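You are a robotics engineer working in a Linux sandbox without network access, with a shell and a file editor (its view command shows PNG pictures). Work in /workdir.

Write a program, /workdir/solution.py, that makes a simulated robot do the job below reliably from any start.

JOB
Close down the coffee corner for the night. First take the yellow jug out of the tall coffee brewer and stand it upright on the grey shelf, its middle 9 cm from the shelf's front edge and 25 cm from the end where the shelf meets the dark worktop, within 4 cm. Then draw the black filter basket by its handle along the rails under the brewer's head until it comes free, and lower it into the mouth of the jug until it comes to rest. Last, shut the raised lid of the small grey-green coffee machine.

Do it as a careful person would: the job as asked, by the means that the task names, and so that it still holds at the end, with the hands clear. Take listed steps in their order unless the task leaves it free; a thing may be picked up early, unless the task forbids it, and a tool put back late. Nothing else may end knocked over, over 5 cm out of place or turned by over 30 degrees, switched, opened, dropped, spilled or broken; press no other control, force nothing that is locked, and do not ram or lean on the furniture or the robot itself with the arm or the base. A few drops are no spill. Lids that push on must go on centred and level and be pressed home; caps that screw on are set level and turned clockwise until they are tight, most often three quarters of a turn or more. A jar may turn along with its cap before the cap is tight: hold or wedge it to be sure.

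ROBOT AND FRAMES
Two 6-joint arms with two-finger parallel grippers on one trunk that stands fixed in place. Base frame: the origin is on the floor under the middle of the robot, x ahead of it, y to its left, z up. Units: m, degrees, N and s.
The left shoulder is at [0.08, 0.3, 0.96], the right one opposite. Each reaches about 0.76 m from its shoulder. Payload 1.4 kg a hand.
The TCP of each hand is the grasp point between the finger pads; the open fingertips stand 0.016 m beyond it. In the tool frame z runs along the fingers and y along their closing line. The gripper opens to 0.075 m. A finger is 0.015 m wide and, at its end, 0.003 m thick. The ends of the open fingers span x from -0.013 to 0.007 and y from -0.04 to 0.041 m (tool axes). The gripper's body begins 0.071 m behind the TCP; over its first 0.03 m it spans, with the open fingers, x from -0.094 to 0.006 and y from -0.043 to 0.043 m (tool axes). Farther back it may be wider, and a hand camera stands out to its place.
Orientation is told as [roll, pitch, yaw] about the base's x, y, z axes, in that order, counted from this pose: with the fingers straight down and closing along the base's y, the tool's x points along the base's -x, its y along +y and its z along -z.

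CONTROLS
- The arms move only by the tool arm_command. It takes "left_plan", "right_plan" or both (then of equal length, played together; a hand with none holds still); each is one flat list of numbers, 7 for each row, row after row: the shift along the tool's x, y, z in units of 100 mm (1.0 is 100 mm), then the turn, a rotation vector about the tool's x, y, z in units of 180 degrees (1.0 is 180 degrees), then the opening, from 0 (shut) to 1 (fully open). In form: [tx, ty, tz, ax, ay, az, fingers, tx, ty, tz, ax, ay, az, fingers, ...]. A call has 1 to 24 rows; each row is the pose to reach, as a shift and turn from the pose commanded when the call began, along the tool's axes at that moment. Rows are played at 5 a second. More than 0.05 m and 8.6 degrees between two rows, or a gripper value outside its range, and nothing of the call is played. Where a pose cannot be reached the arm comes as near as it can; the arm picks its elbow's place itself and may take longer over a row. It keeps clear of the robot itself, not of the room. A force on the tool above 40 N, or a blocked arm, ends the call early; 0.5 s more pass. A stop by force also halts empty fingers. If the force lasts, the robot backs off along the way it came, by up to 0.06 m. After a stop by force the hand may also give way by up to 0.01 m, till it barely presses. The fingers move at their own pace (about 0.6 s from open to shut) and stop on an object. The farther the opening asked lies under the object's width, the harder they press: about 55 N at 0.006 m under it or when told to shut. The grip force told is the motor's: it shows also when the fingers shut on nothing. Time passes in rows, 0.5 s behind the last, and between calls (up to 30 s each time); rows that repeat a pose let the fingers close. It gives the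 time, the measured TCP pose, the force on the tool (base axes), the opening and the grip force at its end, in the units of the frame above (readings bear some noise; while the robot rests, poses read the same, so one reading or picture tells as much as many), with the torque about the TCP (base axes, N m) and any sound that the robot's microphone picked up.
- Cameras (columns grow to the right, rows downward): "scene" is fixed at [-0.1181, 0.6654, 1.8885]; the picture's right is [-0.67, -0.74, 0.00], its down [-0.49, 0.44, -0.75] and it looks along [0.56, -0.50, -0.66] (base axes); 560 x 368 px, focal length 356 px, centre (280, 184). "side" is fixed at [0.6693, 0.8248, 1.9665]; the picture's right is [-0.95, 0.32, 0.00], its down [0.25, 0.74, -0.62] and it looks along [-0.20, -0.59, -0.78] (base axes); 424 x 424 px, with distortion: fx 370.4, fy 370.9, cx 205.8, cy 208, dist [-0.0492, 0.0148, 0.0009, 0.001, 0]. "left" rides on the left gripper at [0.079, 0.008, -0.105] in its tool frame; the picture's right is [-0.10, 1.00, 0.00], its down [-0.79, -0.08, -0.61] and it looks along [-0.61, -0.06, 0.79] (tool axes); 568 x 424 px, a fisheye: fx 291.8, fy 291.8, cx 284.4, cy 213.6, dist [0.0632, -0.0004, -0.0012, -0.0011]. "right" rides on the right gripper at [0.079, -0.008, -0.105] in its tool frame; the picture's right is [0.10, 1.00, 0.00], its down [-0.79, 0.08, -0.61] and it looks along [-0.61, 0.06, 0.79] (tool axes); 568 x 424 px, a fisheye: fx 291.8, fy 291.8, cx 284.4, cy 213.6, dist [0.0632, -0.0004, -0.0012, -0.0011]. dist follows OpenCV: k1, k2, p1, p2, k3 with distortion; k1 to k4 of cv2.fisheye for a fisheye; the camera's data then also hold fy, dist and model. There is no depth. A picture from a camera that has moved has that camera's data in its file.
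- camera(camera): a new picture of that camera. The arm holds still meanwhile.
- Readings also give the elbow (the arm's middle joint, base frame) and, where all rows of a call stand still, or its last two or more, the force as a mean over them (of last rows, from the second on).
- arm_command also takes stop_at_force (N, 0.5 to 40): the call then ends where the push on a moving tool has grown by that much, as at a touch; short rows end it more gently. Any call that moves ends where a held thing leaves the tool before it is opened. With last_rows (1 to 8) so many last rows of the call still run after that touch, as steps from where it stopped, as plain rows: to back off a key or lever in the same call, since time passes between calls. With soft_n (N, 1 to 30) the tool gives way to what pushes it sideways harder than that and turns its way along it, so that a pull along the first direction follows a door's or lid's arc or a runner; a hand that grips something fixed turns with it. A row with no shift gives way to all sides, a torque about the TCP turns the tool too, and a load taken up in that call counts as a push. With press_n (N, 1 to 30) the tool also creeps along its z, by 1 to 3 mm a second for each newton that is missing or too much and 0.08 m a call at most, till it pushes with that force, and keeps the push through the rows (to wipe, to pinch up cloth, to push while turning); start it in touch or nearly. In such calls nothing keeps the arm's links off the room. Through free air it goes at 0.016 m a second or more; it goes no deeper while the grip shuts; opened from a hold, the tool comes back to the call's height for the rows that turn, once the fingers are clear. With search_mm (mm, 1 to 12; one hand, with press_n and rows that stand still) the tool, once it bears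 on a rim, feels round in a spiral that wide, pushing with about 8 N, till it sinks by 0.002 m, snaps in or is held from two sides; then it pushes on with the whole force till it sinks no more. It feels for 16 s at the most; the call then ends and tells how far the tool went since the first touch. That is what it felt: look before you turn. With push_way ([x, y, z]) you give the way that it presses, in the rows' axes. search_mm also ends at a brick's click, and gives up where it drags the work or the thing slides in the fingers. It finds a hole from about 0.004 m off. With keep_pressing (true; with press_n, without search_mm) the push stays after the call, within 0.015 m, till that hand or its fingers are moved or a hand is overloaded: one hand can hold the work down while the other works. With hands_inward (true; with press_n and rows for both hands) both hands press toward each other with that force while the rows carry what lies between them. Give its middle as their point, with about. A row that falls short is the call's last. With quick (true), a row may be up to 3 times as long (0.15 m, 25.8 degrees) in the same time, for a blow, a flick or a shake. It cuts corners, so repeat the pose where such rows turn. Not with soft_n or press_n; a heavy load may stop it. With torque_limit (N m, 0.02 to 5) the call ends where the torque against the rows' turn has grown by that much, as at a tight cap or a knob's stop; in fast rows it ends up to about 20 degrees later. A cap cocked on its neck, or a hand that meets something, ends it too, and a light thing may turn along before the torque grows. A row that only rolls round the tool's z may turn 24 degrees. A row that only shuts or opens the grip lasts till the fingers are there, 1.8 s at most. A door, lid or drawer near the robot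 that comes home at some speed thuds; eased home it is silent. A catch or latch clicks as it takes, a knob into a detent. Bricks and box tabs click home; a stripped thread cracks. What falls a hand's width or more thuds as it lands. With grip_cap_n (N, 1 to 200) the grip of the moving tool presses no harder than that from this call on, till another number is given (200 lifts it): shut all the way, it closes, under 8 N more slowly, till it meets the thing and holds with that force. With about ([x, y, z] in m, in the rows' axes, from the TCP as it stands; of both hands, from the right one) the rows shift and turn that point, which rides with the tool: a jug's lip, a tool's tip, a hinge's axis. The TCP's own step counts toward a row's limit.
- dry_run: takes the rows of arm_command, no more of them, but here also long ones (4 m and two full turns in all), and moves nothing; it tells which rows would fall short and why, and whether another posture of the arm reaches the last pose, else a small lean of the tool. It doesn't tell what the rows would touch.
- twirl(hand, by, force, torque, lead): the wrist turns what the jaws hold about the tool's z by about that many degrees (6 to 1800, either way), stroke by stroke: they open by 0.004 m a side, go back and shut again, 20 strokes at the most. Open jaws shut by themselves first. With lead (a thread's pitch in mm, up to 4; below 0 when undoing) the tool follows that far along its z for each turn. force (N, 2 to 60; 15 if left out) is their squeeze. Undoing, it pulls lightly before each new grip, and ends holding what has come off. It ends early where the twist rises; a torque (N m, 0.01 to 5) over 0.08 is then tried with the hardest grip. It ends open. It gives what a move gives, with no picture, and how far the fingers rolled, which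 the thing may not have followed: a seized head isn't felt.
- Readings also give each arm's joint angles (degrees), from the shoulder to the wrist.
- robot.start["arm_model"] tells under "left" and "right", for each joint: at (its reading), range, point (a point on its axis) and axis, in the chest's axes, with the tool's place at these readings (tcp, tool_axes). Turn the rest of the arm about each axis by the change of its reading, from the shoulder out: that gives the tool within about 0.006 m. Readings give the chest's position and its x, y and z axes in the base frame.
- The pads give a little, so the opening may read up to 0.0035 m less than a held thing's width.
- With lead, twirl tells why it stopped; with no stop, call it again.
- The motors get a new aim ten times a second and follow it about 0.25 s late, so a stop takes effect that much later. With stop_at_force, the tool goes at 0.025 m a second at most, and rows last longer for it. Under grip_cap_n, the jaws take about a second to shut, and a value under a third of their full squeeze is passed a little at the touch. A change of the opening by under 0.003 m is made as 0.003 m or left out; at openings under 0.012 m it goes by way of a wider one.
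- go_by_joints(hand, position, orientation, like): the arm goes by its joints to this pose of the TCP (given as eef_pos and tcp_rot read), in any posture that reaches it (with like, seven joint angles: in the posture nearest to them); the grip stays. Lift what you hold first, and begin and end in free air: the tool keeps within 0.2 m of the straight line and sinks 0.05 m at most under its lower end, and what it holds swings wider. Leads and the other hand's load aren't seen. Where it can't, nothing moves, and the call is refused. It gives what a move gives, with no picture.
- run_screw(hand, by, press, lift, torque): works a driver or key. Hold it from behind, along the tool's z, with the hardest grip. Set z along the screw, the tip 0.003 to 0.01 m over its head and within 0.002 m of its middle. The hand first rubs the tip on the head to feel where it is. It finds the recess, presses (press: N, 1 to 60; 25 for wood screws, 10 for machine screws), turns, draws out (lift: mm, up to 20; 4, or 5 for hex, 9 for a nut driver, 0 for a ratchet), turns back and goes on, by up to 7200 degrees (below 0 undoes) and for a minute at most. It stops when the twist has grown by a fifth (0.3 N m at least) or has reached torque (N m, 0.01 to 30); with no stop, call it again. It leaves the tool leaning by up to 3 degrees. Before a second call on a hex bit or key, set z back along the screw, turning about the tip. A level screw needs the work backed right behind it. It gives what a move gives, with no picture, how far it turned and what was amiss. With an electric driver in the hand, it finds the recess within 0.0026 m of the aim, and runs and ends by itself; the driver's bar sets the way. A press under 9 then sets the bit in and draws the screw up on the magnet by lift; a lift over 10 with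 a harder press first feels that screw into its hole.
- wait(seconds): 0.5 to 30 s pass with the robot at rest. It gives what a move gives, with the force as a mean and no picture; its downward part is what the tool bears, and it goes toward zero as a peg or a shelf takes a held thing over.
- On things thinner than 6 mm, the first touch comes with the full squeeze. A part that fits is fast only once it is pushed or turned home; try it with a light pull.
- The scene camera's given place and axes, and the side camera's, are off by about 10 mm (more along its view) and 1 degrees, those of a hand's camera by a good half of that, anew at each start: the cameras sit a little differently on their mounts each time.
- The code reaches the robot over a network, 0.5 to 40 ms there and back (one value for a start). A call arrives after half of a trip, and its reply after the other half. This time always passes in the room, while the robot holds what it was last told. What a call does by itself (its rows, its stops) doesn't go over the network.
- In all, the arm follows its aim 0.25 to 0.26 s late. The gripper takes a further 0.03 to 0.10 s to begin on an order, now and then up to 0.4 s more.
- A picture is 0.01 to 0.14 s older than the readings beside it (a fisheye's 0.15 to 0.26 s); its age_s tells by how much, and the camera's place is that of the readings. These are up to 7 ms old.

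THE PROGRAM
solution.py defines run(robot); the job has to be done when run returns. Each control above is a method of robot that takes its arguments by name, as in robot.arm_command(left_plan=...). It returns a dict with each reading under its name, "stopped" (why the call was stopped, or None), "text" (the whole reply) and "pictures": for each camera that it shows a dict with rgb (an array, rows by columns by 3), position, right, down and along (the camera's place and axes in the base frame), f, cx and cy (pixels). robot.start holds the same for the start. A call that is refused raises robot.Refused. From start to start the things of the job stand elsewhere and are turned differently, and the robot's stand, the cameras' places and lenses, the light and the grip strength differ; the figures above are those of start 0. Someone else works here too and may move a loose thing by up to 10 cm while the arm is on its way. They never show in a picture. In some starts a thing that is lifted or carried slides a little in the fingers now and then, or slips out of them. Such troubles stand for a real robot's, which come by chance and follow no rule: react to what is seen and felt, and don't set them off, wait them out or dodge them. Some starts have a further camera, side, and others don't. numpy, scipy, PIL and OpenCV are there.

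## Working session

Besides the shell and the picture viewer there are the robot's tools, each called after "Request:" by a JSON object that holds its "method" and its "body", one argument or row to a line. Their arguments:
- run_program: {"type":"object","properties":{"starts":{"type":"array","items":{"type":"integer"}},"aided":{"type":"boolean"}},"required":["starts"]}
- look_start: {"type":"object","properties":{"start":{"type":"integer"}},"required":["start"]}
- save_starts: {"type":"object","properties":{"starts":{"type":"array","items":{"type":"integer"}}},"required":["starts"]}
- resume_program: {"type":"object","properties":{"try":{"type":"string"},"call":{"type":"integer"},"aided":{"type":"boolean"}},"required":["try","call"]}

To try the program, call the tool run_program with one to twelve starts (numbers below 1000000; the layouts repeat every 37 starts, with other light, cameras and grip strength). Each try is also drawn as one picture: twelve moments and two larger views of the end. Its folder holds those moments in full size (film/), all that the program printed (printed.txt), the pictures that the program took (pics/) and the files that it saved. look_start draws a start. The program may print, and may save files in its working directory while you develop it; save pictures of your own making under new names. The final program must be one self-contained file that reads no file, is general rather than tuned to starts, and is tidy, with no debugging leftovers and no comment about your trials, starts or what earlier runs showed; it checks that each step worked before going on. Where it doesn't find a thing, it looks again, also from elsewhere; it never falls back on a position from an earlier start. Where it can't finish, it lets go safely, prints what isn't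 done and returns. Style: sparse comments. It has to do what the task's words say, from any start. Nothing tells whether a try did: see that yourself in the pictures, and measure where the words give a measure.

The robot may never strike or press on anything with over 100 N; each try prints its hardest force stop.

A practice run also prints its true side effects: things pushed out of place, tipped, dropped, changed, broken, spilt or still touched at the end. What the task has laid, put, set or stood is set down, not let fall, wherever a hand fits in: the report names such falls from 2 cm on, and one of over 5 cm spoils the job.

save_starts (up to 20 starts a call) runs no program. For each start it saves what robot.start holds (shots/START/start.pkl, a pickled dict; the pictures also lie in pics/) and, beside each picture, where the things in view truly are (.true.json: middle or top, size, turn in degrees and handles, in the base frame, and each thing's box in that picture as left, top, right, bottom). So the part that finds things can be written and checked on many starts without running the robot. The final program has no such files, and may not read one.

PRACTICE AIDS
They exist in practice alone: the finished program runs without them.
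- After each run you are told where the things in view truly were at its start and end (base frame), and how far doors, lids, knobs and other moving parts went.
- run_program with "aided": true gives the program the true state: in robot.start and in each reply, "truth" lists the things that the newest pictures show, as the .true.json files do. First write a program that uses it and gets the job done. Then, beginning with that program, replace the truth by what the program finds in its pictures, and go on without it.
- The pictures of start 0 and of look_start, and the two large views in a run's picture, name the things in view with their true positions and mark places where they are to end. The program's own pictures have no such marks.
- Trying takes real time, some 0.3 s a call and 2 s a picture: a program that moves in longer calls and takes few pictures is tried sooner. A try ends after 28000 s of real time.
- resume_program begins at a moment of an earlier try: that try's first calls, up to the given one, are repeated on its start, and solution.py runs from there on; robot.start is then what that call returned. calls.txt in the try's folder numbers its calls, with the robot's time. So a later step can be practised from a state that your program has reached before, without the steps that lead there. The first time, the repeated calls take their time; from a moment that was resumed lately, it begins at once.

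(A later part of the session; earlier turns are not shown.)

Request:
{"method": "run_program", "body": {
  "starts": [9,0,3,18,21,16,101,102],
  "aided": true
}}

```text
start 9: the program ran to its end; ended at 16 s after 8 calls; force stops 0; side effects: none; picture: runs/014_start9/film.png
truly, at the start (base frame, m): yellow coffee jug middle [0.562, -0.248, 1.023], turned 91.0 degrees; coffee shelf top [0.55, 0.2, 0.9], turned -90.0 degrees; mesh filter basket middle [0.524, -0.235, 1.273], turned -90.0 degrees; coffee pad machine lid middle [0.637, -0.018, 1.251], turned to 60.0 degrees (shut 0.0, open 95.0); filter coffee brewer cord middle [0.525, -0.353, 0.922]; filter coffee brewer plug middle [0.51, -0.375, 1.0], turned -180.0 degrees; steel airpot middle [0.684, 0.166, 1.052], turned -152.0 degrees; kitchen roll middle [0.765, 0.3, 1.027], turned -90.0 degrees; coffee pad machine brew button middle [0.516, -0.018, 1.1], slid to -0.0 (shut 0.0, open 0.004); coffee pad machine middle [0.647, -0.018, 1.035], turned -90.0 degrees
truly, at the end (base frame, m): yellow coffee jug middle [0.562, -0.248, 1.023], turned 91.0 degrees; coffee shelf top [0.55, 0.2, 0.9], turned -90.0 degrees; mesh filter basket middle [0.524, -0.235, 1.273], turned -90.0 degrees; coffee pad machine lid middle [0.637, -0.018, 1.251], turned to 60.0 degrees (shut 0.0, open 95.0); filter coffee brewer plug middle [0.51, -0.375, 1.0], turned -180.0 degrees; filter coffee brewer brew button middle [0.464, -0.297, 1.392], slid to -0.0 (shut 0.0, open 0.004); filter coffee brewer cord middle [0.525, -0.353, 0.922]
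truly, parts that move: coffee pad machine lid turns from 0 (shut) to 95 (open) degrees: 60 at the start, 60 to 60 on the way, 60 at the end; coffee pad machine brew button slides from 0 (shut) to 4 (open) mm: -0 at the start, -0 to -0 on the way, -0 at the end; filter coffee brewer brew button slides from 0 (shut) to 4 (open) mm: -0 at the start, -0 to -0 on the way, -0 at the end; filter coffee brewer tank lid turns from 0 (shut) to 100 (open) degrees: -0 at the start, -0 to -0 on the way, -0 at the end
-- get_bearings t 0.0
1 err [-2.3  0.5 -5.5] 0.9 left p [-0.061 -0.261  0.05 ] az,dip [-158.5   88.9] lag [-2.3  0.5 -5.5] F [-2.5 -0.3 -3.8] tq [-0.01, -0.02, 0.02] open 0.075 0.1
2 err [-0.  -1.2 -3.4] 0.6 left p [-0.16  -0.409  0.247] az,dip [-34.7  50.4] lag [-0.  -1.2 -3.4] F [ 0.28  0.85 -2.81] tq [-0.03, -0.04, -0.04] open 0.075 0.1
3 align left 0.64 shift [-11.2 -13.2   3.5] turn [-2.1  0.2  0.1]
4 err [-0.9 -2.  -2. ] 0.6 left p [-0.143 -0.148  0.248] az,dip [25.9 50.3] lag [-0.9 -2.  -2. ] F [-2.9 -0.9 -6. ] tq [0.0, -0.03, -0.09] open 0.075 0.1
5 err [-0.7  0.6 -3.9] 0.7 right p [-0.149 -0.859  0.05 ] az,dip [-165.3   89.6] lag [-0.7  0.6 -3.9] F [ 0.2  0.4 -2. ] tq [0.0, -0.08, 0.02] open 0.075 0.0
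6 err [-0.8  0.4 -3.4] 0.9 right p [-0.14  -0.752  0.247] az,dip [24.6 50.9] lag [-0.8  0.4 -3.4] F [-0.59 -1.31 -3.34] tq [0.02, 0.01, 0.06] open 0.075 0.1
7 align right 0.63 shift [ -6.7 -11.8  -3.6] turn [-0.3  0.5  1.1]
8 err [-3.5  3.1 -2.9] 0.8 right p [-0.166 -1.007  0.247] az,dip [-34.6  50.7] lag [-3.5  3.1 -2.9] F [-1.9  1.5 -4.2] tq [0.02, 0.07, 0.08] open 0.075 0.0
Traceback (most recent call last):
  File "solution.py", line 1294, in run
    try: (globals().get('test') or _run)(SPY)
         ~~~~~~~~~~~~~~~~~~~~~~~~~~~~~~~^^^^^
  File "solution.py", line 1241, in test
    j.shut_lid()
    ~~~~~~~~~~^^
  File "solution.py", line 1248, in g
    if before: before(s,*a,**k)
               ~~~~~~^^^^^^^^^^
  File "solution.py", line 1283, in _save
    pickle.dump([[{k:(tuple(v) if isinstance(v,Load) else v) for k,v in vars(h).items()} for h in j.hands],{k:v for k,v in vars(j).items() if k not in('hands','busy','robot')},j.busy and j.busy.name],open(f'state{SPY.n:03d}.pkl','wb'))
    ~~~~~~~~~~~^^^^^^^^^^^^^^^^^^^^^^^^^^^^^^^^^^^^^^^^^^^^^^^^^^^^^^^^^^^^^^^^^^^^^^^^^^^^^^^^^^^^^^^^^^^^^^^^^^^^^^^^^^^^^^^^^^^^^^^^^^^^^^^^^^^^^^^^^^^^^^^^^^^^^^^^^^^^^^^^^^^^^^^^^^^^^^^^^^^^^^^^^^^^^^^^^^^^^^^^^^^^^^^^^^^^^^^^^^^^
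AttributeError: Can't get local object 'test.<locals>.press'

start 0: the program ran to its end; ended at 16 s after 8 calls; force stops 0; side effects: none; picture: runs/014_start0/film.png
truly, at the start (base frame, m): yellow coffee jug middle [0.59, -0.145, 1.023], turned 88.0 degrees; coffee shelf top [0.55, 0.3, 0.9], turned -90.0 degrees; mesh filter basket middle [0.524, -0.135, 1.273], turned -90.0 degrees; coffee pad machine lid middle [0.637, 0.082, 1.251], turned to 60.0 degrees (shut 0.0, open 95.0); filter coffee brewer plug middle [0.51, -0.275, 1.0], turned -180.0 degrees; coffee pad machine brew button middle [0.516, 0.082, 1.1], slid to -0.0 (shut 0.0, open 0.004); steel airpot middle [0.684, 0.266, 1.052], turned -152.0 degrees; coffee pad machine middle [0.647, 0.082, 1.035], turned -90.0 degrees; kitchen roll middle [0.765, 0.4, 1.027], turned -90.0 degrees; pad machine water tank middle [0.742, 0.082, 1.038], turned -90.0 degrees
truly, at the end (base frame, m): yellow coffee jug middle [0.59, -0.145, 1.023], turned 88.0 degrees; coffee shelf top [0.55, 0.3, 0.9], turned -90.0 degrees; mesh filter basket middle [0.524, -0.135, 1.273], turned -90.0 degrees; coffee pad machine lid middle [0.637, 0.082, 1.251], turned to 60.0 degrees (shut 0.0, open 95.0); filter coffee brewer plug middle [0.51, -0.275, 1.0], turned -180.0 degrees; filter coffee brewer cord middle [0.525, -0.253, 0.922]; filter coffee brewer brew button middle [0.464, -0.197, 1.392], slid to -0.0 (shut 0.0, open 0.004)
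truly, parts that move: coffee pad machine lid turns from 0 (shut) to 95 (open) degrees: 60 at the start, 60 to 60 on the way, 60 at the end; coffee pad machine brew button slides from 0 (shut) to 4 (open) mm: -0 at the start, -0 to -0 on the way, -0 at the end; steel airpot lid turns from 0 (shut) to 105 (open) degrees: -0 at the start, -0 to -0 on the way, -0 at the end; steel airpot pump button slides from 0 (shut) to 32 (open) mm: -0 at the start, -0 to -0 on the way, -0 at the end; filter coffee brewer brew button slides from 0 (shut) to 4 (open) mm: -0 at the start, -0 to -0 on the way, -0 at the end; filter coffee brewer tank lid turns from 0 (shut) to 100 (open) degrees: -0 at the start, -0 to -0 on the way, -0 at the end
-- get_bearings t 0.0
1 err [-1.6 -0.1 -5.8] 0.9 left p [-0.048 -0.385  0.049] az,dip [158.8  89.1] lag [-1.6 -0.1 -5.8] F [-0.8  0.2 -3.2] tq [0.03, -0.06, 0.01] open 0.075 0.0
2 err [ 1.2 -0.7 -3.5] 0.6 left p [-0.126 -0.493  0.247] az,dip [-25.4  50.4] lag [ 1.2 -0.7 -3.5] F [-0.65  0.93 -3.54] tq [-0.02, -0.05, -0.07] open 0.075 0.0
3 align left 0.65 shift [-17.9  13.3  -0.4] turn [ 1.5 -0.9 -2.7]
4 err [-2.7 -2.9 -3.8] 0.7 left p [-0.171 -0.215  0.246] az,dip [41.4 50.5] lag [-2.7 -2.9 -3.8] F [-1.8 -3.5 -5.4] tq [-0.04, 0.1, 0.1] open 0.075 0.1
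5 err [-1.4 -1.5 -4. ] 0.8 right p [-0.145 -0.931  0.049] az,dip [-153.6   89.1] lag [-1.4 -1.5 -4. ] F [-0.6 -0.8 -2.2] tq [0.01, -0.05, 0.07] open 0.075 0.0
6 err [-0.1 -0.8 -4.3] 1.2 right p [-0.151 -0.835  0.246] az,dip [35.2 51. ] lag [-0.1 -0.8 -4.3] F [-0.3  -0.87 -3.63] tq [0.04, 0.05, -0.05] open 0.075 0.1
7 align right 0.58 shift [-12.2   4.4 -10.6] turn [-4.3  0.5 -1. ]
8 err [-0.7  2.  -1.4] 0.8 right p [-0.151 -1.131  0.249] az,dip [-34.3  50.2] lag [-0.7  2.  -1.4] F [-3.7  2.2 -6.8] tq [-0.05, -0.03, 0.07] open 0.075 0.0
Traceback (most recent call last):
  File "solution.py", line 1294, in run
    try: (globals().get('test') or _run)(SPY)
         ~~~~~~~~~~~~~~~~~~~~~~~~~~~~~~~^^^^^
  File "solution.py", line 1241, in test
    j.shut_lid()
    ~~~~~~~~~~^^
  File "solution.py", line 1248, in g
    if before: before(s,*a,**k)
               ~~~~~~^^^^^^^^^^
  File "solution.py", line 1283, in _save
    pickle.dump([[{k:(tuple(v) if isinstance(v,Load) else v) for k,v in vars(h).items()} for h in j.hands],{k:v for k,v in vars(j).items() if k not in('hands','busy','robot')},j.busy and j.busy.name],open(f'state{SPY.n:03d}.pkl','wb'))
    ~~~~~~~~~~~^^^^^^^^^^^^^^^^^^^^^^^^^^^^^^^^^^^^^^^^^^^^^^^^^^^^^^^^^^^^^^^^^^^^^^^^^^^^^^^^^^^^^^^^^^^^^^^^^^^^^^^^^^^^^^^^^^^^^^^^^^^^^^^^^^^^^^^^^^^^^^^^^^^^^^^^^^^^^^^^^^^^^^^^^^^^^^^^^^^^^^^^^^^^^^^^^^^^^^^^^^^^^^^^^^^^^^^^^^^^
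AttributeError: Can't get local object 'test.<locals>.press'

start 3: the program ran to its end; ended at 15 s after 8 calls; force stops 0; side effects: none; picture: runs/014_start3/film.png
truly, at the start (base frame, m): yellow coffee jug middle [0.596, -0.323, 1.023], turned -76.0 degrees; coffee shelf top [0.55, 0.1, 0.9], turned -90.0 degrees; mesh filter basket middle [0.524, -0.335, 1.273], turned -90.0 degrees; coffee pad machine lid middle [0.637, -0.118, 1.251], turned to 60.0 degrees (shut 0.0, open 95.0); filter coffee brewer cord middle [0.525, -0.453, 0.922]; filter coffee brewer plug middle [0.51, -0.475, 1.0], turned -180.0 degrees; coffee pad machine brew button middle [0.516, -0.118, 1.1], slid to -0.0 (shut 0.0, open 0.004); coffee pad machine middle [0.647, -0.118, 1.035], turned -90.0 degrees; coffee drawers top drawer middle [0.461, 0.679, 0.766], slid to 0.0 (shut 0.0, open 0.39); kitchen roll middle [0.765, 0.2, 1.027], turned -90.0 degrees; steel airpot middle [0.684, 0.066, 1.052], turned -152.0 degrees
truly, at the end (base frame, m): yellow coffee jug middle [0.596, -0.323, 1.023], turned -76.0 degrees; coffee shelf top [0.55, 0.1, 0.9], turned -90.0 degrees; mesh filter basket middle [0.524, -0.335, 1.273], turned -90.0 degrees; coffee pad machine lid middle [0.637, -0.118, 1.251], turned to 60.0 degrees (shut 0.0, open 95.0); filter coffee brewer plug middle [0.51, -0.475, 1.0], turned -180.0 degrees; filter coffee brewer brew button middle [0.464, -0.397, 1.392], slid to -0.0 (shut 0.0, open 0.004); filter coffee brewer cord middle [0.525, -0.453, 0.922]; coffee pad machine brew button middle [0.516, -0.118, 1.1], slid to -0.0 (shut 0.0, open 0.004); filter coffee brewer tank lid middle [0.594, -0.335, 1.453], turned to -0.0 degrees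 (shut 0.0, open 100.0)
truly, parts that move: coffee pad machine lid turns from 0 (shut) to 95 (open) degrees: 60 at the start, 60 to 60 on the way, 60 at the end; coffee pad machine brew button slides from 0 (shut) to 4 (open) mm: -0 at the start, -0 to -0 on the way, -0 at the end; coffee drawers top drawer slides from 0 (shut) to 390 (open) mm: 0 at the start, 0 to 0 on the way, 0 at the end; filter coffee brewer brew button slides from 0 (shut) to 4 (open) mm: -0 at the start, -0 to -0 on the way, -0 at the end; filter coffee brewer tank lid turns from 0 (shut) to 100 (open) degrees: -0 at the start, -0 to -0 on the way, -0 at the end
-- get_bearings t 0.0
1 err [-0.8  0.7 -5.2] 0.9 left p [-0.058 -0.167  0.05 ] az,dip [-163.9   89. ] lag [-0.8  0.7 -5.2] F [-0.1 -1.3 -2.3] tq [0.02, -0.06, 0.04] open 0.075 0.0
2 err [ 0.3  0.3 -2.9] 0.7 left p [-0.177 -0.336  0.247] az,dip [-41.7  50.5] lag [ 0.3  0.3 -2.9] F [ 0.7   1.48 -2.77] tq [-0.04, 0.0, -0.06] open 0.075 0.1
3 align left 0.6 shift [-11.6  -6.4   2.8] turn [-0.5 -1.2 -2.3]
4 err [-3.  -1.1 -2.4] 1.0 left p [-0.125 -0.101  0.248] az,dip [14.1 50.9] lag [-3.  -1.1 -2.4] F [-0.7 -2.5 -1.8] tq [-0.03, 0.14, 0.02] open 0.075 0.0
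5 err [-2.4 -0.5 -3.7] 0.7 right p [-0.148 -0.766  0.051] az,dip [-116.    89.6] lag [-2.4 -0.5 -3.7] F [ 0.8  0.4 -2. ] tq [0.01, -0.05, -0.03] open 0.075 0.0
6 err [ 0.1 -0.5 -4.9] 1.1 right p [-0.122 -0.696  0.245] az,dip [15.9 51. ] lag [ 0.1 -0.5 -4.9] F [-0.73 -1.4  -2.7 ] tq [0.04, 0.0, 0.01] open 0.075 0.1
7 align right 0.67 shift [-8.4 -7.1 -7.1] turn [-0.4  2.5 -0.6]
8 err [-1.  -1.4 -2.4] 0.4 right p [-0.161 -0.916  0.248] az,dip [-35.3  50.3] lag [-1.  -1.4 -2.4] F [-1.1  2.1 -5.5] tq [-0.11, 0.0, 0.0] open 0.075 0.0
Traceback (most recent call last):
  File "solution.py", line 1294, in run
    try: (globals().get('test') or _run)(SPY)
         ~~~~~~~~~~~~~~~~~~~~~~~~~~~~~~~^^^^^
  File "solution.py", line 1241, in test
    j.shut_lid()
    ~~~~~~~~~~^^
  File "solution.py", line 1248, in g
    if before: before(s,*a,**k)
               ~~~~~~^^^^^^^^^^
  File "solution.py", line 1283, in _save
    pickle.dump([[{k:(tuple(v) if isinstance(v,Load) else v) for k,v in vars(h).items()} for h in j.hands],{k:v for k,v in vars(j).items() if k not in('hands','busy','robot')},j.busy and j.busy.name],open(f'state{SPY.n:03d}.pkl','wb'))
    ~~~~~~~~~~~^^^^^^^^^^^^^^^^^^^^^^^^^^^^^^^^^^^^^^^^^^^^^^^^^^^^^^^^^^^^^^^^^^^^^^^^^^^^^^^^^^^^^^^^^^^^^^^^^^^^^^^^^^^^^^^^^^^^^^^^^^^^^^^^^^^^^^^^^^^^^^^^^^^^^^^^^^^^^^^^^^^^^^^^^^^^^^^^^^^^^^^^^^^^^^^^^^^^^^^^^^^^^^^^^^^^^^^^^^^^
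AttributeError: Can't get local object 'test.<locals>.press'

start 18: the program ran to its end; ended at 15 s after 8 calls; force stops 0; side effects: none; picture: runs/014_start18/film.png
truly, at the start (base frame, m): yellow coffee jug middle [0.599, -0.176, 1.023], turned 59.0 degrees; coffee shelf top [0.55, 0.25, 0.9], turned -90.0 degrees; mesh filter basket middle [0.524, -0.185, 1.273], turned -90.0 degrees; coffee pad machine lid middle [0.637, 0.032, 1.251], turned to 60.0 degrees (shut 0.0, open 95.0); filter coffee brewer plug middle [0.51, -0.325, 1.0], turned -180.0 degrees; steel airpot middle [0.684, 0.216, 1.052], turned -152.0 degrees; coffee pad machine brew button middle [0.516, 0.032, 1.1], slid to -0.0 (shut 0.0, open 0.004); coffee pad machine middle [0.647, 0.032, 1.035], turned -90.0 degrees; kitchen roll middle [0.765, 0.35, 1.027], turned -90.0 degrees
truly, at the end (base frame, m): yellow coffee jug middle [0.599, -0.176, 1.023], turned 59.0 degrees; coffee shelf top [0.55, 0.25, 0.9], turned -90.0 degrees; mesh filter basket middle [0.524, -0.185, 1.273], turned -90.0 degrees; coffee pad machine lid middle [0.637, 0.032, 1.251], turned to 60.0 degrees (shut 0.0, open 95.0); filter coffee brewer plug middle [0.51, -0.325, 1.0], turned -180.0 degrees; filter coffee brewer brew button middle [0.464, -0.247, 1.392], slid to -0.0 (shut 0.0, open 0.004); filter coffee brewer cord middle [0.525, -0.303, 0.922]
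truly, parts that move: coffee pad machine lid turns from 0 (shut) to 95 (open) degrees: 60 at the start, 60 to 60 on the way, 60 at the end; coffee pad machine brew button slides from 0 (shut) to 4 (open) mm: -0 at the start, -0 to -0 on the way, -0 at the end; steel airpot lid turns from 0 (shut) to 105 (open) degrees: -0 at the start, -0 to -0 on the way, -0 at the end; filter coffee brewer brew button slides from 0 (shut) to 4 (open) mm: -0 at the start, -0 to -0 on the way, -0 at the end; filter coffee brewer tank lid turns from 0 (shut) to 100 (open) degrees: -0 at the start, -0 to -0 on the way, -0 at the end
-- get_bearings t 0.0
1 err [-2.2  0.  -5.8] 0.8 left p [-0.079 -0.323  0.049] az,dip [-160.    89.1] lag [-2.2  0.  -5.8] F [-1.3 -0.4 -2. ] tq [0.0, -0.05, 0.0] open 0.0749 0.2
2 err [ 2.9 -1.4 -4.1] 0.7 left p [-0.162 -0.447  0.246] az,dip [-29.2  50.6] lag [ 2.9 -1.4 -4.1] F [ 0.36  1.16 -2.31] tq [-0.04, 0.0, -0.08] open 0.0749 0.1
3 align left 0.65 shift [ 9.4 -3.1  3.1] turn [-0.8 -1.1 -0.3]
4 err [-1.4 -2.9 -4.9] 1.0 left p [-0.177 -0.18   0.245] az,dip [32.9 50.9] lag [-1.4 -2.9 -4.9] F [-1.2 -2.9 -5.9] tq [-0.04, 0.04, 0.04] open 0.0749 0.1
5 err [-3.   0.3 -5.7] 0.7 right p [-0.169 -0.919  0.049] az,dip [-168.2   89.5] lag [-3.   0.3 -5.7] F [-1.2 -0.5 -3.2] tq [0.01, -0.07, -0.01] open 0.0749 0.1
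6 err [ 0.1  0.9 -4.5] 1.0 right p [-0.165 -0.794  0.245] az,dip [29.5 50.9] lag [ 0.1  0.9 -4.5] F [-0.39 -1.55 -3.46] tq [0.0, 0.01, 0.04] open 0.0749 0.0
7 align right 0.65 shift [10.8 -1.1 -0.9] turn [-0.  -0.1  1.7]
8 err [-2.2  3.3 -3.3] 0.6 right p [-0.182 -1.066  0.247] az,dip [-34.6  50.5] lag [-2.2  3.3 -3.3] F [-0.7  1.3 -6.2] tq [0.02, 0.03, -0.07] open 0.0749 0.0
Traceback (most recent call last):
  File "solution.py", line 1294, in run
    try: (globals().get('test') or _run)(SPY)
         ~~~~~~~~~~~~~~~~~~~~~~~~~~~~~~~^^^^^
  File "solution.py", line 1241, in test
    j.shut_lid()
    ~~~~~~~~~~^^
  File "solution.py", line 1248, in g
    if before: before(s,*a,**k)
               ~~~~~~^^^^^^^^^^
  File "solution.py", line 1283, in _save
    pickle.dump([[{k:(tuple(v) if isinstance(v,Load) else v) for k,v in vars(h).items()} for h in j.hands],{k:v for k,v in vars(j).items() if k not in('hands','busy','robot')},j.busy and j.busy.name],open(f'state{SPY.n:03d}.pkl','wb'))
    ~~~~~~~~~~~^^^^^^^^^^^^^^^^^^^^^^^^^^^^^^^^^^^^^^^^^^^^^^^^^^^^^^^^^^^^^^^^^^^^^^^^^^^^^^^^^^^^^^^^^^^^^^^^^^^^^^^^^^^^^^^^^^^^^^^^^^^^^^^^^^^^^^^^^^^^^^^^^^^^^^^^^^^^^^^^^^^^^^^^^^^^^^^^^^^^^^^^^^^^^^^^^^^^^^^^^^^^^^^^^^^^^^^^^^^^
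AttributeError: Can't get local object 'test.<locals>.press'

start 21: the program ran to its end; ended at 15 s after 8 calls; force stops 0; side effects: none; picture: runs/014_start21/film.png
truly, at the start (base frame, m): yellow coffee jug middle [0.525, -0.259, 1.023], turned -96.0 degrees; coffee shelf top [0.5, 0.15, 0.9], turned -90.0 degrees; mesh filter basket middle [0.474, -0.285, 1.273], turned -90.0 degrees; coffee pad machine lid middle [0.587, -0.068, 1.251], turned to 60.0 degrees (shut 0.0, open 95.0); filter coffee brewer cord middle [0.475, -0.403, 0.922]; filter coffee brewer plug middle [0.46, -0.425, 1.0], turned -180.0 degrees; coffee pad machine brew button middle [0.466, -0.068, 1.1], slid to -0.0 (shut 0.0, open 0.004); coffee pad machine middle [0.597, -0.068, 1.035], turned -90.0 degrees; steel airpot middle [0.634, 0.116, 1.052], turned -152.0 degrees; kitchen roll middle [0.715, 0.25, 1.027], turned -90.0 degrees
truly, at the end (base frame, m): yellow coffee jug middle [0.525, -0.259, 1.023], turned -96.0 degrees; coffee shelf top [0.5, 0.15, 0.9], turned -90.0 degrees; mesh filter basket middle [0.474, -0.285, 1.273], turned -90.0 degrees; coffee pad machine lid middle [0.587, -0.068, 1.251], turned to 60.0 degrees (shut 0.0, open 95.0); filter coffee brewer plug middle [0.46, -0.425, 1.0], turned -180.0 degrees; filter coffee brewer brew button middle [0.414, -0.347, 1.392], slid to -0.0 (shut 0.0, open 0.004); filter coffee brewer cord middle [0.475, -0.403, 0.922]; coffee pad machine brew button middle [0.466, -0.068, 1.1], slid to -0.0 (shut 0.0, open 0.004); filter coffee brewer tank lid middle [0.544, -0.285, 1.453], turned to -0.0 degrees (shut 0.0, open 100.0); kitchen roll middle [0.715, 0.25, 1.027], turned -90.0 degrees
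truly, parts that move: coffee pad machine lid turns from 0 (shut) to 95 (open) degrees: 60 at the start, 60 to 60 on the way, 60 at the end; coffee pad machine brew button slides from 0 (shut) to 4 (open) mm: -0 at the start, -0 to -0 on the way, -0 at the end; steel airpot lid turns from 0 (shut) to 105 (open) degrees: -0 at the start, -0 to -0 on the way, -0 at the end; steel airpot pump button slides from 0 (shut) to 32 (open) mm: -0 at the start, -0 to -0 on the way, -0 at the end; filter coffee brewer brew button slides from 0 (shut) to 4 (open) mm: -0 at the start, -0 to -0 on the way, -0 at the end; filter coffee brewer tank lid turns from 0 (shut) to 100 (open) degrees: -0 at the start, -0 to -0 on the way, -0 at the end
-- get_bearings t 0.0
1 err [-1.6 -0.1 -3.1] 0.7 left p [-0.084 -0.205  0.051] az,dip [-147.    89.6] lag [-1.6 -0.1 -3.1] F [ 1.  -0.5 -2.6] tq [0.01, -0.01, 0.02] open 0.0749 0.1
2 err [-1.3  0.1 -4.5] 0.9 left p [-0.118 -0.378  0.245] az,dip [-42.2  50.8] lag [-1.3  0.1 -4.5] F [ 0.1   1.29 -3.02] tq [-0.01, 0.05, -0.01] open 0.0749 0.0
3 align left 0.59 shift [-18.4 -13.8  -4.5] turn [ 3.7 -1.1 -2.4]
4 err [-2.5 -1.1 -1.8] 0.6 left p [-0.065 -0.123  0.248] az,dip [18.2 50.3] lag [-2.5 -1.1 -1.8] F [-3.8 -1.9 -6. ] tq [-0.02, 0.08, -0.11] open 0.0749 0.0
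5 err [-1.5 -0.4 -4.2] 0.7 right p [-0.085 -0.802  0.05 ] az,dip [141.9  89.4] lag [-1.5 -0.4 -4.2] F [-1.   0.9 -2.4] tq [0.01, -0.06, -0.07] open 0.0749 0.1
6 err [-1.   0.1 -5.3] 0.9 right p [-0.069 -0.707  0.245] az,dip [22.1 50.9] lag [-1.   0.1 -5.3] F [ 0.53 -1.2  -2.64] tq [0.06, 0.01, 0.02] open 0.0749 0.1
7 align right 0.65 shift [-25.  -16.4  -0.4] turn [ 3.   0.7 -2.2]
8 err [-1.1  3.6 -1. ] 1.0 right p [-0.098 -0.949  0.249] az,dip [-34.4  50.7] lag [-1.1  3.6 -1. ] F [-1.3  2.3 -6.2] tq [0.0, 0.0, 0.12] open 0.0749 0.1
Traceback (most recent call last):
  File "solution.py", line 1294, in run
    try: (globals().get('test') or _run)(SPY)
         ~~~~~~~~~~~~~~~~~~~~~~~~~~~~~~~^^^^^
  File "solution.py", line 1241, in test
    j.shut_lid()
    ~~~~~~~~~~^^
  File "solution.py", line 1248, in g
    if before: before(s,*a,**k)
               ~~~~~~^^^^^^^^^^
  File "solution.py", line 1283, in _save
    pickle.dump([[{k:(tuple(v) if isinstance(v,Load) else v) for k,v in vars(h).items()} for h in j.hands],{k:v for k,v in vars(j).items() if k not in('hands','busy','robot')},j.busy and j.busy.name],open(f'state{SPY.n:03d}.pkl','wb'))
    ~~~~~~~~~~~^^^^^^^^^^^^^^^^^^^^^^^^^^^^^^^^^^^^^^^^^^^^^^^^^^^^^^^^^^^^^^^^^^^^^^^^^^^^^^^^^^^^^^^^^^^^^^^^^^^^^^^^^^^^^^^^^^^^^^^^^^^^^^^^^^^^^^^^^^^^^^^^^^^^^^^^^^^^^^^^^^^^^^^^^^^^^^^^^^^^^^^^^^^^^^^^^^^^^^^^^^^^^^^^^^^^^^^^^^^^
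AttributeError: Can't get local object 'test.<locals>.press'

start 16: the program ran to its end; ended at 15 s after 8 calls; force stops 0; side effects: none; picture: runs/014_start16/film.png
truly, at the start (base frame, m): yellow coffee jug middle [0.556, -0.286, 1.023], turned 176.0 degrees; coffee shelf top [0.55, 0.15, 0.9], turned -90.0 degrees; mesh filter basket middle [0.524, -0.285, 1.273], turned -90.0 degrees; coffee pad machine lid middle [0.637, -0.068, 1.251], turned to 60.0 degrees (shut 0.0, open 95.0); filter coffee brewer cord middle [0.525, -0.403, 0.922]; filter coffee brewer plug middle [0.51, -0.425, 1.0], turned -180.0 degrees; steel airpot middle [0.684, 0.116, 1.052], turned -152.0 degrees; kitchen roll middle [0.765, 0.25, 1.027], turned -90.0 degrees; coffee pad machine middle [0.647, -0.068, 1.035], turned -90.0 degrees
truly, at the end (base frame, m): yellow coffee jug middle [0.556, -0.286, 1.023], turned 176.0 degrees; coffee shelf top [0.55, 0.15, 0.9], turned -90.0 degrees; mesh filter basket middle [0.524, -0.285, 1.273], turned -90.0 degrees; coffee pad machine lid middle [0.637, -0.068, 1.251], turned to 60.0 degrees (shut 0.0, open 95.0); filter coffee brewer plug middle [0.51, -0.425, 1.0], turned -180.0 degrees; filter coffee brewer brew button middle [0.464, -0.347, 1.392], slid to -0.0 (shut 0.0, open 0.004); filter coffee brewer cord middle [0.525, -0.403, 0.922]
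truly, parts that move: coffee pad machine lid turns from 0 (shut) to 95 (open) degrees: 60 at the start, 60 to 60 on the way, 60 at the end; coffee pad machine brew button slides from 0 (shut) to 4 (open) mm: -0 at the start, -0 to -0 on the way, -0 at the end; filter coffee brewer brew button slides from 0 (shut) to 4 (open) mm: -0 at the start, -0 to -0 on the way, -0 at the end; filter coffee brewer tank lid turns from 0 (shut) to 100 (open) degrees: -0 at the start, -0 to -0 on the way, -0 at the end
-- get_bearings t 0.0
1 err [-3.1  0.2 -6.6] 1.0 left p [-0.096 -0.224  0.048] az,dip [-157.4   89.2] lag [-3.1  0.2 -6.6] F [-1.7  0.4 -3.7] tq [0.03, -0.07, 0.05] open 0.075 0.0
2 err [-0.  -0.3 -4. ] 0.6 left p [-0.199 -0.373  0.246] az,dip [-35.5  50.6] lag [-0.  -0.3 -4. ] F [-0.6   0.59 -3.73] tq [-0.05, -0.02, -0.04] open 0.075 0.1
3 align left 0.66 shift [30.8  9.6 -8.1] turn [1.1 2.3 1.5]
4 err [-3.5 -0.5 -5.1] 0.7 left p [-0.173 -0.126  0.245] az,dip [21.9 50.7] lag [-3.5 -0.5 -5.1] F [-1.  -0.9 -5.5] tq [0.07, 0.02, -0.05] open 0.075 0.1
5 err [-2.8 -0.3 -4.7] 0.8 right p [-0.188 -0.822  0.05 ] az,dip [-170.    89.4] lag [-2.8 -0.3 -4.7] F [-0.1  0.8 -2.6] tq [-0.03, -0.04, -0.03] open 0.075 0.1
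6 err [-0.2  0.6 -3.8] 1.0 right p [-0.167 -0.733  0.246] az,dip [20.6 50.9] lag [-0.2  0.6 -3.8] F [ 0.15 -1.36 -2.19] tq [0.0, 0.07, 0.05] open 0.075 0.0
7 align right 0.7 shift [28.8 -0.8 -1.2] turn [-2.6 -1.2  1.7]
8 err [-1.7  1.9 -2.4] 0.6 right p [-0.2   -0.97   0.248] az,dip [-34.8  50.5] lag [-1.7  1.9 -2.4] F [-0.3  3.2 -5.5] tq [0.01, -0.03, -0.11] open 0.075 0.0
Traceback (most recent call last):
  File "solution.py", line 1294, in run
    try: (globals().get('test') or _run)(SPY)
         ~~~~~~~~~~~~~~~~~~~~~~~~~~~~~~~^^^^^
  File "solution.py", line 1241, in test
    j.shut_lid()
    ~~~~~~~~~~^^
  File "solution.py", line 1248, in g
    if before: before(s,*a,**k)
               ~~~~~~^^^^^^^^^^
  File "solution.py", line 1283, in _save
    pickle.dump([[{k:(tuple(v) if isinstance(v,Load) else v) for k,v in vars(h).items()} for h in j.hands],{k:v for k,v in vars(j).items() if k not in('hands','busy','robot')},j.busy and j.busy.name],open(f'state{SPY.n:03d}.pkl','wb'))
    ~~~~~~~~~~~^^^^^^^^^^^^^^^^^^^^^^^^^^^^^^^^^^^^^^^^^^^^^^^^^^^^^^^^^^^^^^^^^^^^^^^^^^^^^^^^^^^^^^^^^^^^^^^^^^^^^^^^^^^^^^^^^^^^^^^^^^^^^^^^^^^^^^^^^^^^^^^^^^^^^^^^^^^^^^^^^^^^^^^^^^^^^^^^^^^^^^^^^^^^^^^^^^^^^^^^^^^^^^^^^^^^^^^^^^^^
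AttributeError: Can't get local object 'test.<locals>.press'

start 101: the program ran to its end; ended at 15 s after 8 calls; force stops 0; side effects: none; picture: runs/014_start101/film.png
truly, at the start (base frame, m): yellow coffee jug middle [0.557, -0.206, 1.023], turned 1.0 degrees; coffee shelf top [0.55, 0.2, 0.9], turned -90.0 degrees; mesh filter basket middle [0.524, -0.235, 1.273], turned -90.0 degrees; coffee pad machine lid middle [0.637, -0.018, 1.251], turned to 60.0 degrees (shut 0.0, open 95.0); filter coffee brewer cord middle [0.525, -0.353, 0.922]; filter coffee brewer plug middle [0.51, -0.375, 1.0], turned -180.0 degrees; steel airpot middle [0.684, 0.166, 1.052], turned -152.0 degrees; kitchen roll middle [0.765, 0.3, 1.027], turned -90.0 degrees; coffee pad machine brew button middle [0.516, -0.018, 1.1], slid to -0.0 (shut 0.0, open 0.004); coffee pad machine middle [0.647, -0.018, 1.035], turned -90.0 degrees
truly, at the end (base frame, m): yellow coffee jug middle [0.557, -0.206, 1.023], turned 1.0 degrees; coffee shelf top [0.55, 0.2, 0.9], turned -90.0 degrees; mesh filter basket middle [0.524, -0.235, 1.273], turned -90.0 degrees; coffee pad machine lid middle [0.637, -0.018, 1.251], turned to 60.0 degrees (shut 0.0, open 95.0); filter coffee brewer plug middle [0.51, -0.375, 1.0], turned -180.0 degrees; filter coffee brewer brew button middle [0.464, -0.297, 1.392], slid to -0.0 (shut 0.0, open 0.004); filter coffee brewer cord middle [0.525, -0.353, 0.922]
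truly, parts that move: coffee pad machine lid turns from 0 (shut) to 95 (open) degrees: 60 at the start, 60 to 60 on the way, 60 at the end; coffee pad machine brew button slides from 0 (shut) to 4 (open) mm: -0 at the start, -0 to -0 on the way, -0 at the end; steel airpot lid turns from 0 (shut) to 105 (open) degrees: -0 at the start, -0 to -0 on the way, -0 at the end; filter coffee brewer brew button slides from 0 (shut) to 4 (open) mm: -0 at the start, -0 to -0 on the way, -0 at the end; filter coffee brewer tank lid turns from 0 (shut) to 100 (open) degrees: -0 at the start, -0 to -0 on the way, -0 at the end
-- get_bearings t 0.0
1 err [ 1.2  0.3 -3.3] 0.8 left p [-0.057 -0.271  0.052] az,dip [-150.8   89.2] lag [ 1.2  0.3 -3.3] F [-0.2 -0.3 -2.4] tq [-0.01, -0.03, 0.02] open 0.075 0.1
2 err [ 0.4  0.9 -3.6] 0.8 left p [-0.159 -0.412  0.246] az,dip [-34.3  50.7] lag [ 0.4  0.9 -3.6] F [ 0.16  1.9  -3.29] tq [-0.02, 0.02, -0.08] open 0.075 0.1
3 align left 0.6 shift [-6.9 -3.7  0.3] turn [ 0.5 -0.3 -2.8]
4 err [ 1.8 -1.9 -0.9] 0.9 left p [-0.142 -0.151  0.249] az,dip [27.1 50.7] lag [ 1.8 -1.9 -0.9] F [-0.5 -0.8 -1.9] tq [-0.05, 0.05, -0.1] open 0.075 0.0
5 err [-3.2  0.2 -3.1] 0.7 right p [-0.151 -0.869  0.051] az,dip [-123.1   89.3] lag [-3.2  0.2 -3.1] F [ 0.4 -0.8 -2. ] tq [0.01, -0.04, 0.02] open 0.075 0.1
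6 err [-1.8  0.8 -3.2] 0.9 right p [-0.142 -0.756  0.247] az,dip [25.5 50.9] lag [-1.8  0.8 -3.2] F [-0.12 -1.42 -3.32] tq [0.01, 0.09, 0.0] open 0.075 0.0
7 align right 0.57 shift [-5.1 -4.8 -4.2] turn [-1.4  0.8  0.6]
8 err [-2.5  0.8 -2.6] 0.7 right p [-0.165 -1.017  0.247] az,dip [-34.5  50.5] lag [-2.5  0.8 -2.6] F [-0.2  2.6 -5. ] tq [0.04, 0.02, 0.02] open 0.075 0.1
Traceback (most recent call last):
  File "solution.py", line 1294, in run
    try: (globals().get('test') or _run)(SPY)
         ~~~~~~~~~~~~~~~~~~~~~~~~~~~~~~~^^^^^
  File "solution.py", line 1241, in test
    j.shut_lid()
    ~~~~~~~~~~^^
  File "solution.py", line 1248, in g
    if before: before(s,*a,**k)
               ~~~~~~^^^^^^^^^^
  File "solution.py", line 1283, in _save
    pickle.dump([[{k:(tuple(v) if isinstance(v,Load) else v) for k,v in vars(h).items()} for h in j.hands],{k:v for k,v in vars(j).items() if k not in('hands','busy','robot')},j.busy and j.busy.name],open(f'state{SPY.n:03d}.pkl','wb'))
    ~~~~~~~~~~~^^^^^^^^^^^^^^^^^^^^^^^^^^^^^^^^^^^^^^^^^^^^^^^^^^^^^^^^^^^^^^^^^^^^^^^^^^^^^^^^^^^^^^^^^^^^^^^^^^^^^^^^^^^^^^^^^^^^^^^^^^^^^^^^^^^^^^^^^^^^^^^^^^^^^^^^^^^^^^^^^^^^^^^^^^^^^^^^^^^^^^^^^^^^^^^^^^^^^^^^^^^^^^^^^^^^^^^^^^^^
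AttributeError: Can't get local object 'test.<locals>.press'

start 102: the program ran to its end; ended at 15 s after 8 calls; force stops 0; side effects: none; picture: runs/014_start102/film.png
truly, at the start (base frame, m): yellow coffee jug middle [0.566, -0.206, 1.023], turned -3.0 degrees; coffee shelf top [0.55, 0.2, 0.9], turned -90.0 degrees; mesh filter basket middle [0.524, -0.235, 1.273], turned -90.0 degrees; coffee pad machine lid middle [0.637, -0.018, 1.251], turned to 60.0 degrees (shut 0.0, open 95.0); filter coffee brewer plug middle [0.51, -0.375, 1.0], turned -180.0 degrees; steel airpot middle [0.684, 0.166, 1.052], turned -152.0 degrees; kitchen roll middle [0.765, 0.3, 1.027], turned -90.0 degrees; coffee pad machine brew button middle [0.516, -0.018, 1.1], slid to -0.0 (shut 0.0, open 0.004); coffee pad machine middle [0.647, -0.018, 1.035], turned -90.0 degrees
truly, at the end (base frame, m): yellow coffee jug middle [0.566, -0.206, 1.023], turned -3.0 degrees; coffee shelf top [0.55, 0.2, 0.9], turned -90.0 degrees; mesh filter basket middle [0.524, -0.235, 1.273], turned -90.0 degrees; coffee pad machine lid middle [0.637, -0.018, 1.251], turned to 60.0 degrees (shut 0.0, open 95.0); filter coffee brewer plug middle [0.51, -0.375, 1.0], turned -180.0 degrees; filter coffee brewer brew button middle [0.464, -0.297, 1.392], slid to -0.0 (shut 0.0, open 0.004); filter coffee brewer cord middle [0.525, -0.353, 0.922]
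truly, parts that move: coffee pad machine lid turns from 0 (shut) to 95 (open) degrees: 60 at the start, 60 to 60 on the way, 60 at the end; coffee pad machine brew button slides from 0 (shut) to 4 (open) mm: -0 at the start, -0 to -0 on the way, -0 at the end; steel airpot lid turns from 0 (shut) to 105 (open) degrees: -0 at the start, -0 to -0 on the way, -0 at the end; filter coffee brewer brew button slides from 0 (shut) to 4 (open) mm: -0 at the start, -0 to -0 on the way, -0 at the end; filter coffee brewer tank lid turns from 0 (shut) to 100 (open) degrees: -0 at the start, -0 to -0 on the way, -0 at the end
-- get_bearings t 0.0
1 err [-0.8 -0.3 -3.5] 0.9 left p [-0.059 -0.28   0.053] az,dip [-159.8   89.1] lag [-0.8 -0.3 -3.5] F [-1.5 -1.1 -3.5] tq [0.01, -0.07, -0.01] open 0.0749 0.0
2 err [ 1.4  0.1 -2.1] 0.6 left p [-0.156 -0.42   0.248] az,dip [-33.6  50.5] lag [ 1.4  0.1 -2.1] F [ 0.45  0.9  -3.08] tq [-0.07, -0.05, -0.05] open 0.0749 0.0
3 align left 0.64 shift [-8.4  7.8  0.5] turn [-1.5  1.   0.6]
4 err [-3.8 -1.1 -2.3] 0.9 left p [-0.151 -0.156  0.248] az,dip [28.1 50.8] lag [-3.8 -1.1 -2.3] F [-0.4 -2.2 -0.8] tq [-0.08, 0.13, 0.07] open 0.0749 0.1
5 err [-2.5  0.  -3.9] 0.7 right p [-0.151 -0.878  0.051] az,dip [135.2  89.6] lag [-2.5  0.  -3.9] F [-0.1  0.6 -1.6] tq [0.03, -0.08, -0.04] open 0.0749 0.0
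6 err [ 2.4 -1.2 -5.4] 0.9 right p [-0.14  -0.765  0.245] az,dip [26.4 50.8] lag [ 2.4 -1.2 -5.4] F [-0.73 -1.45 -2.96] tq [0.05, 0.06, 0.01] open 0.0749 0.0
7 align right 0.57 shift [-8.2  5.  -5.1] turn [ 2.1  3.3 -2.3]
8 err [-0.3  2.5 -3.2] 0.8 right p [-0.163 -1.025  0.247] az,dip [-34.3  50.5] lag [-0.3  2.5 -3.2] F [-3.   2.2 -6.3] tq [-0.03, -0.03, 0.06] open 0.0749 0.0
Traceback (most recent call last):
  File "solution.py", line 1294, in run
    try: (globals().get('test') or _run)(SPY)
         ~~~~~~~~~~~~~~~~~~~~~~~~~~~~~~~^^^^^
  File "solution.py", line 1241, in test
    j.shut_lid()
    ~~~~~~~~~~^^
  File "solution.py", line 1248, in g
    if before: before(s,*a,**k)
               ~~~~~~^^^^^^^^^^
  File "solution.py", line 1283, in _save
    pickle.dump([[{k:(tuple(v) if isinstance(v,Load) else v) for k,v in vars(h).items()} for h in j.hands],{k:v for k,v in vars(j).items() if k not in('hands','busy','robot')},j.busy and j.busy.name],open(f'state{SPY.n:03d}.pkl','wb'))
    ~~~~~~~~~~~^^^^^^^^^^^^^^^^^^^^^^^^^^^^^^^^^^^^^^^^^^^^^^^^^^^^^^^^^^^^^^^^^^^^^^^^^^^^^^^^^^^^^^^^^^^^^^^^^^^^^^^^^^^^^^^^^^^^^^^^^^^^^^^^^^^^^^^^^^^^^^^^^^^^^^^^^^^^^^^^^^^^^^^^^^^^^^^^^^^^^^^^^^^^^^^^^^^^^^^^^^^^^^^^^^^^^^^^^^^^
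AttributeError: Can't get local object 'test.<locals>.press'
```

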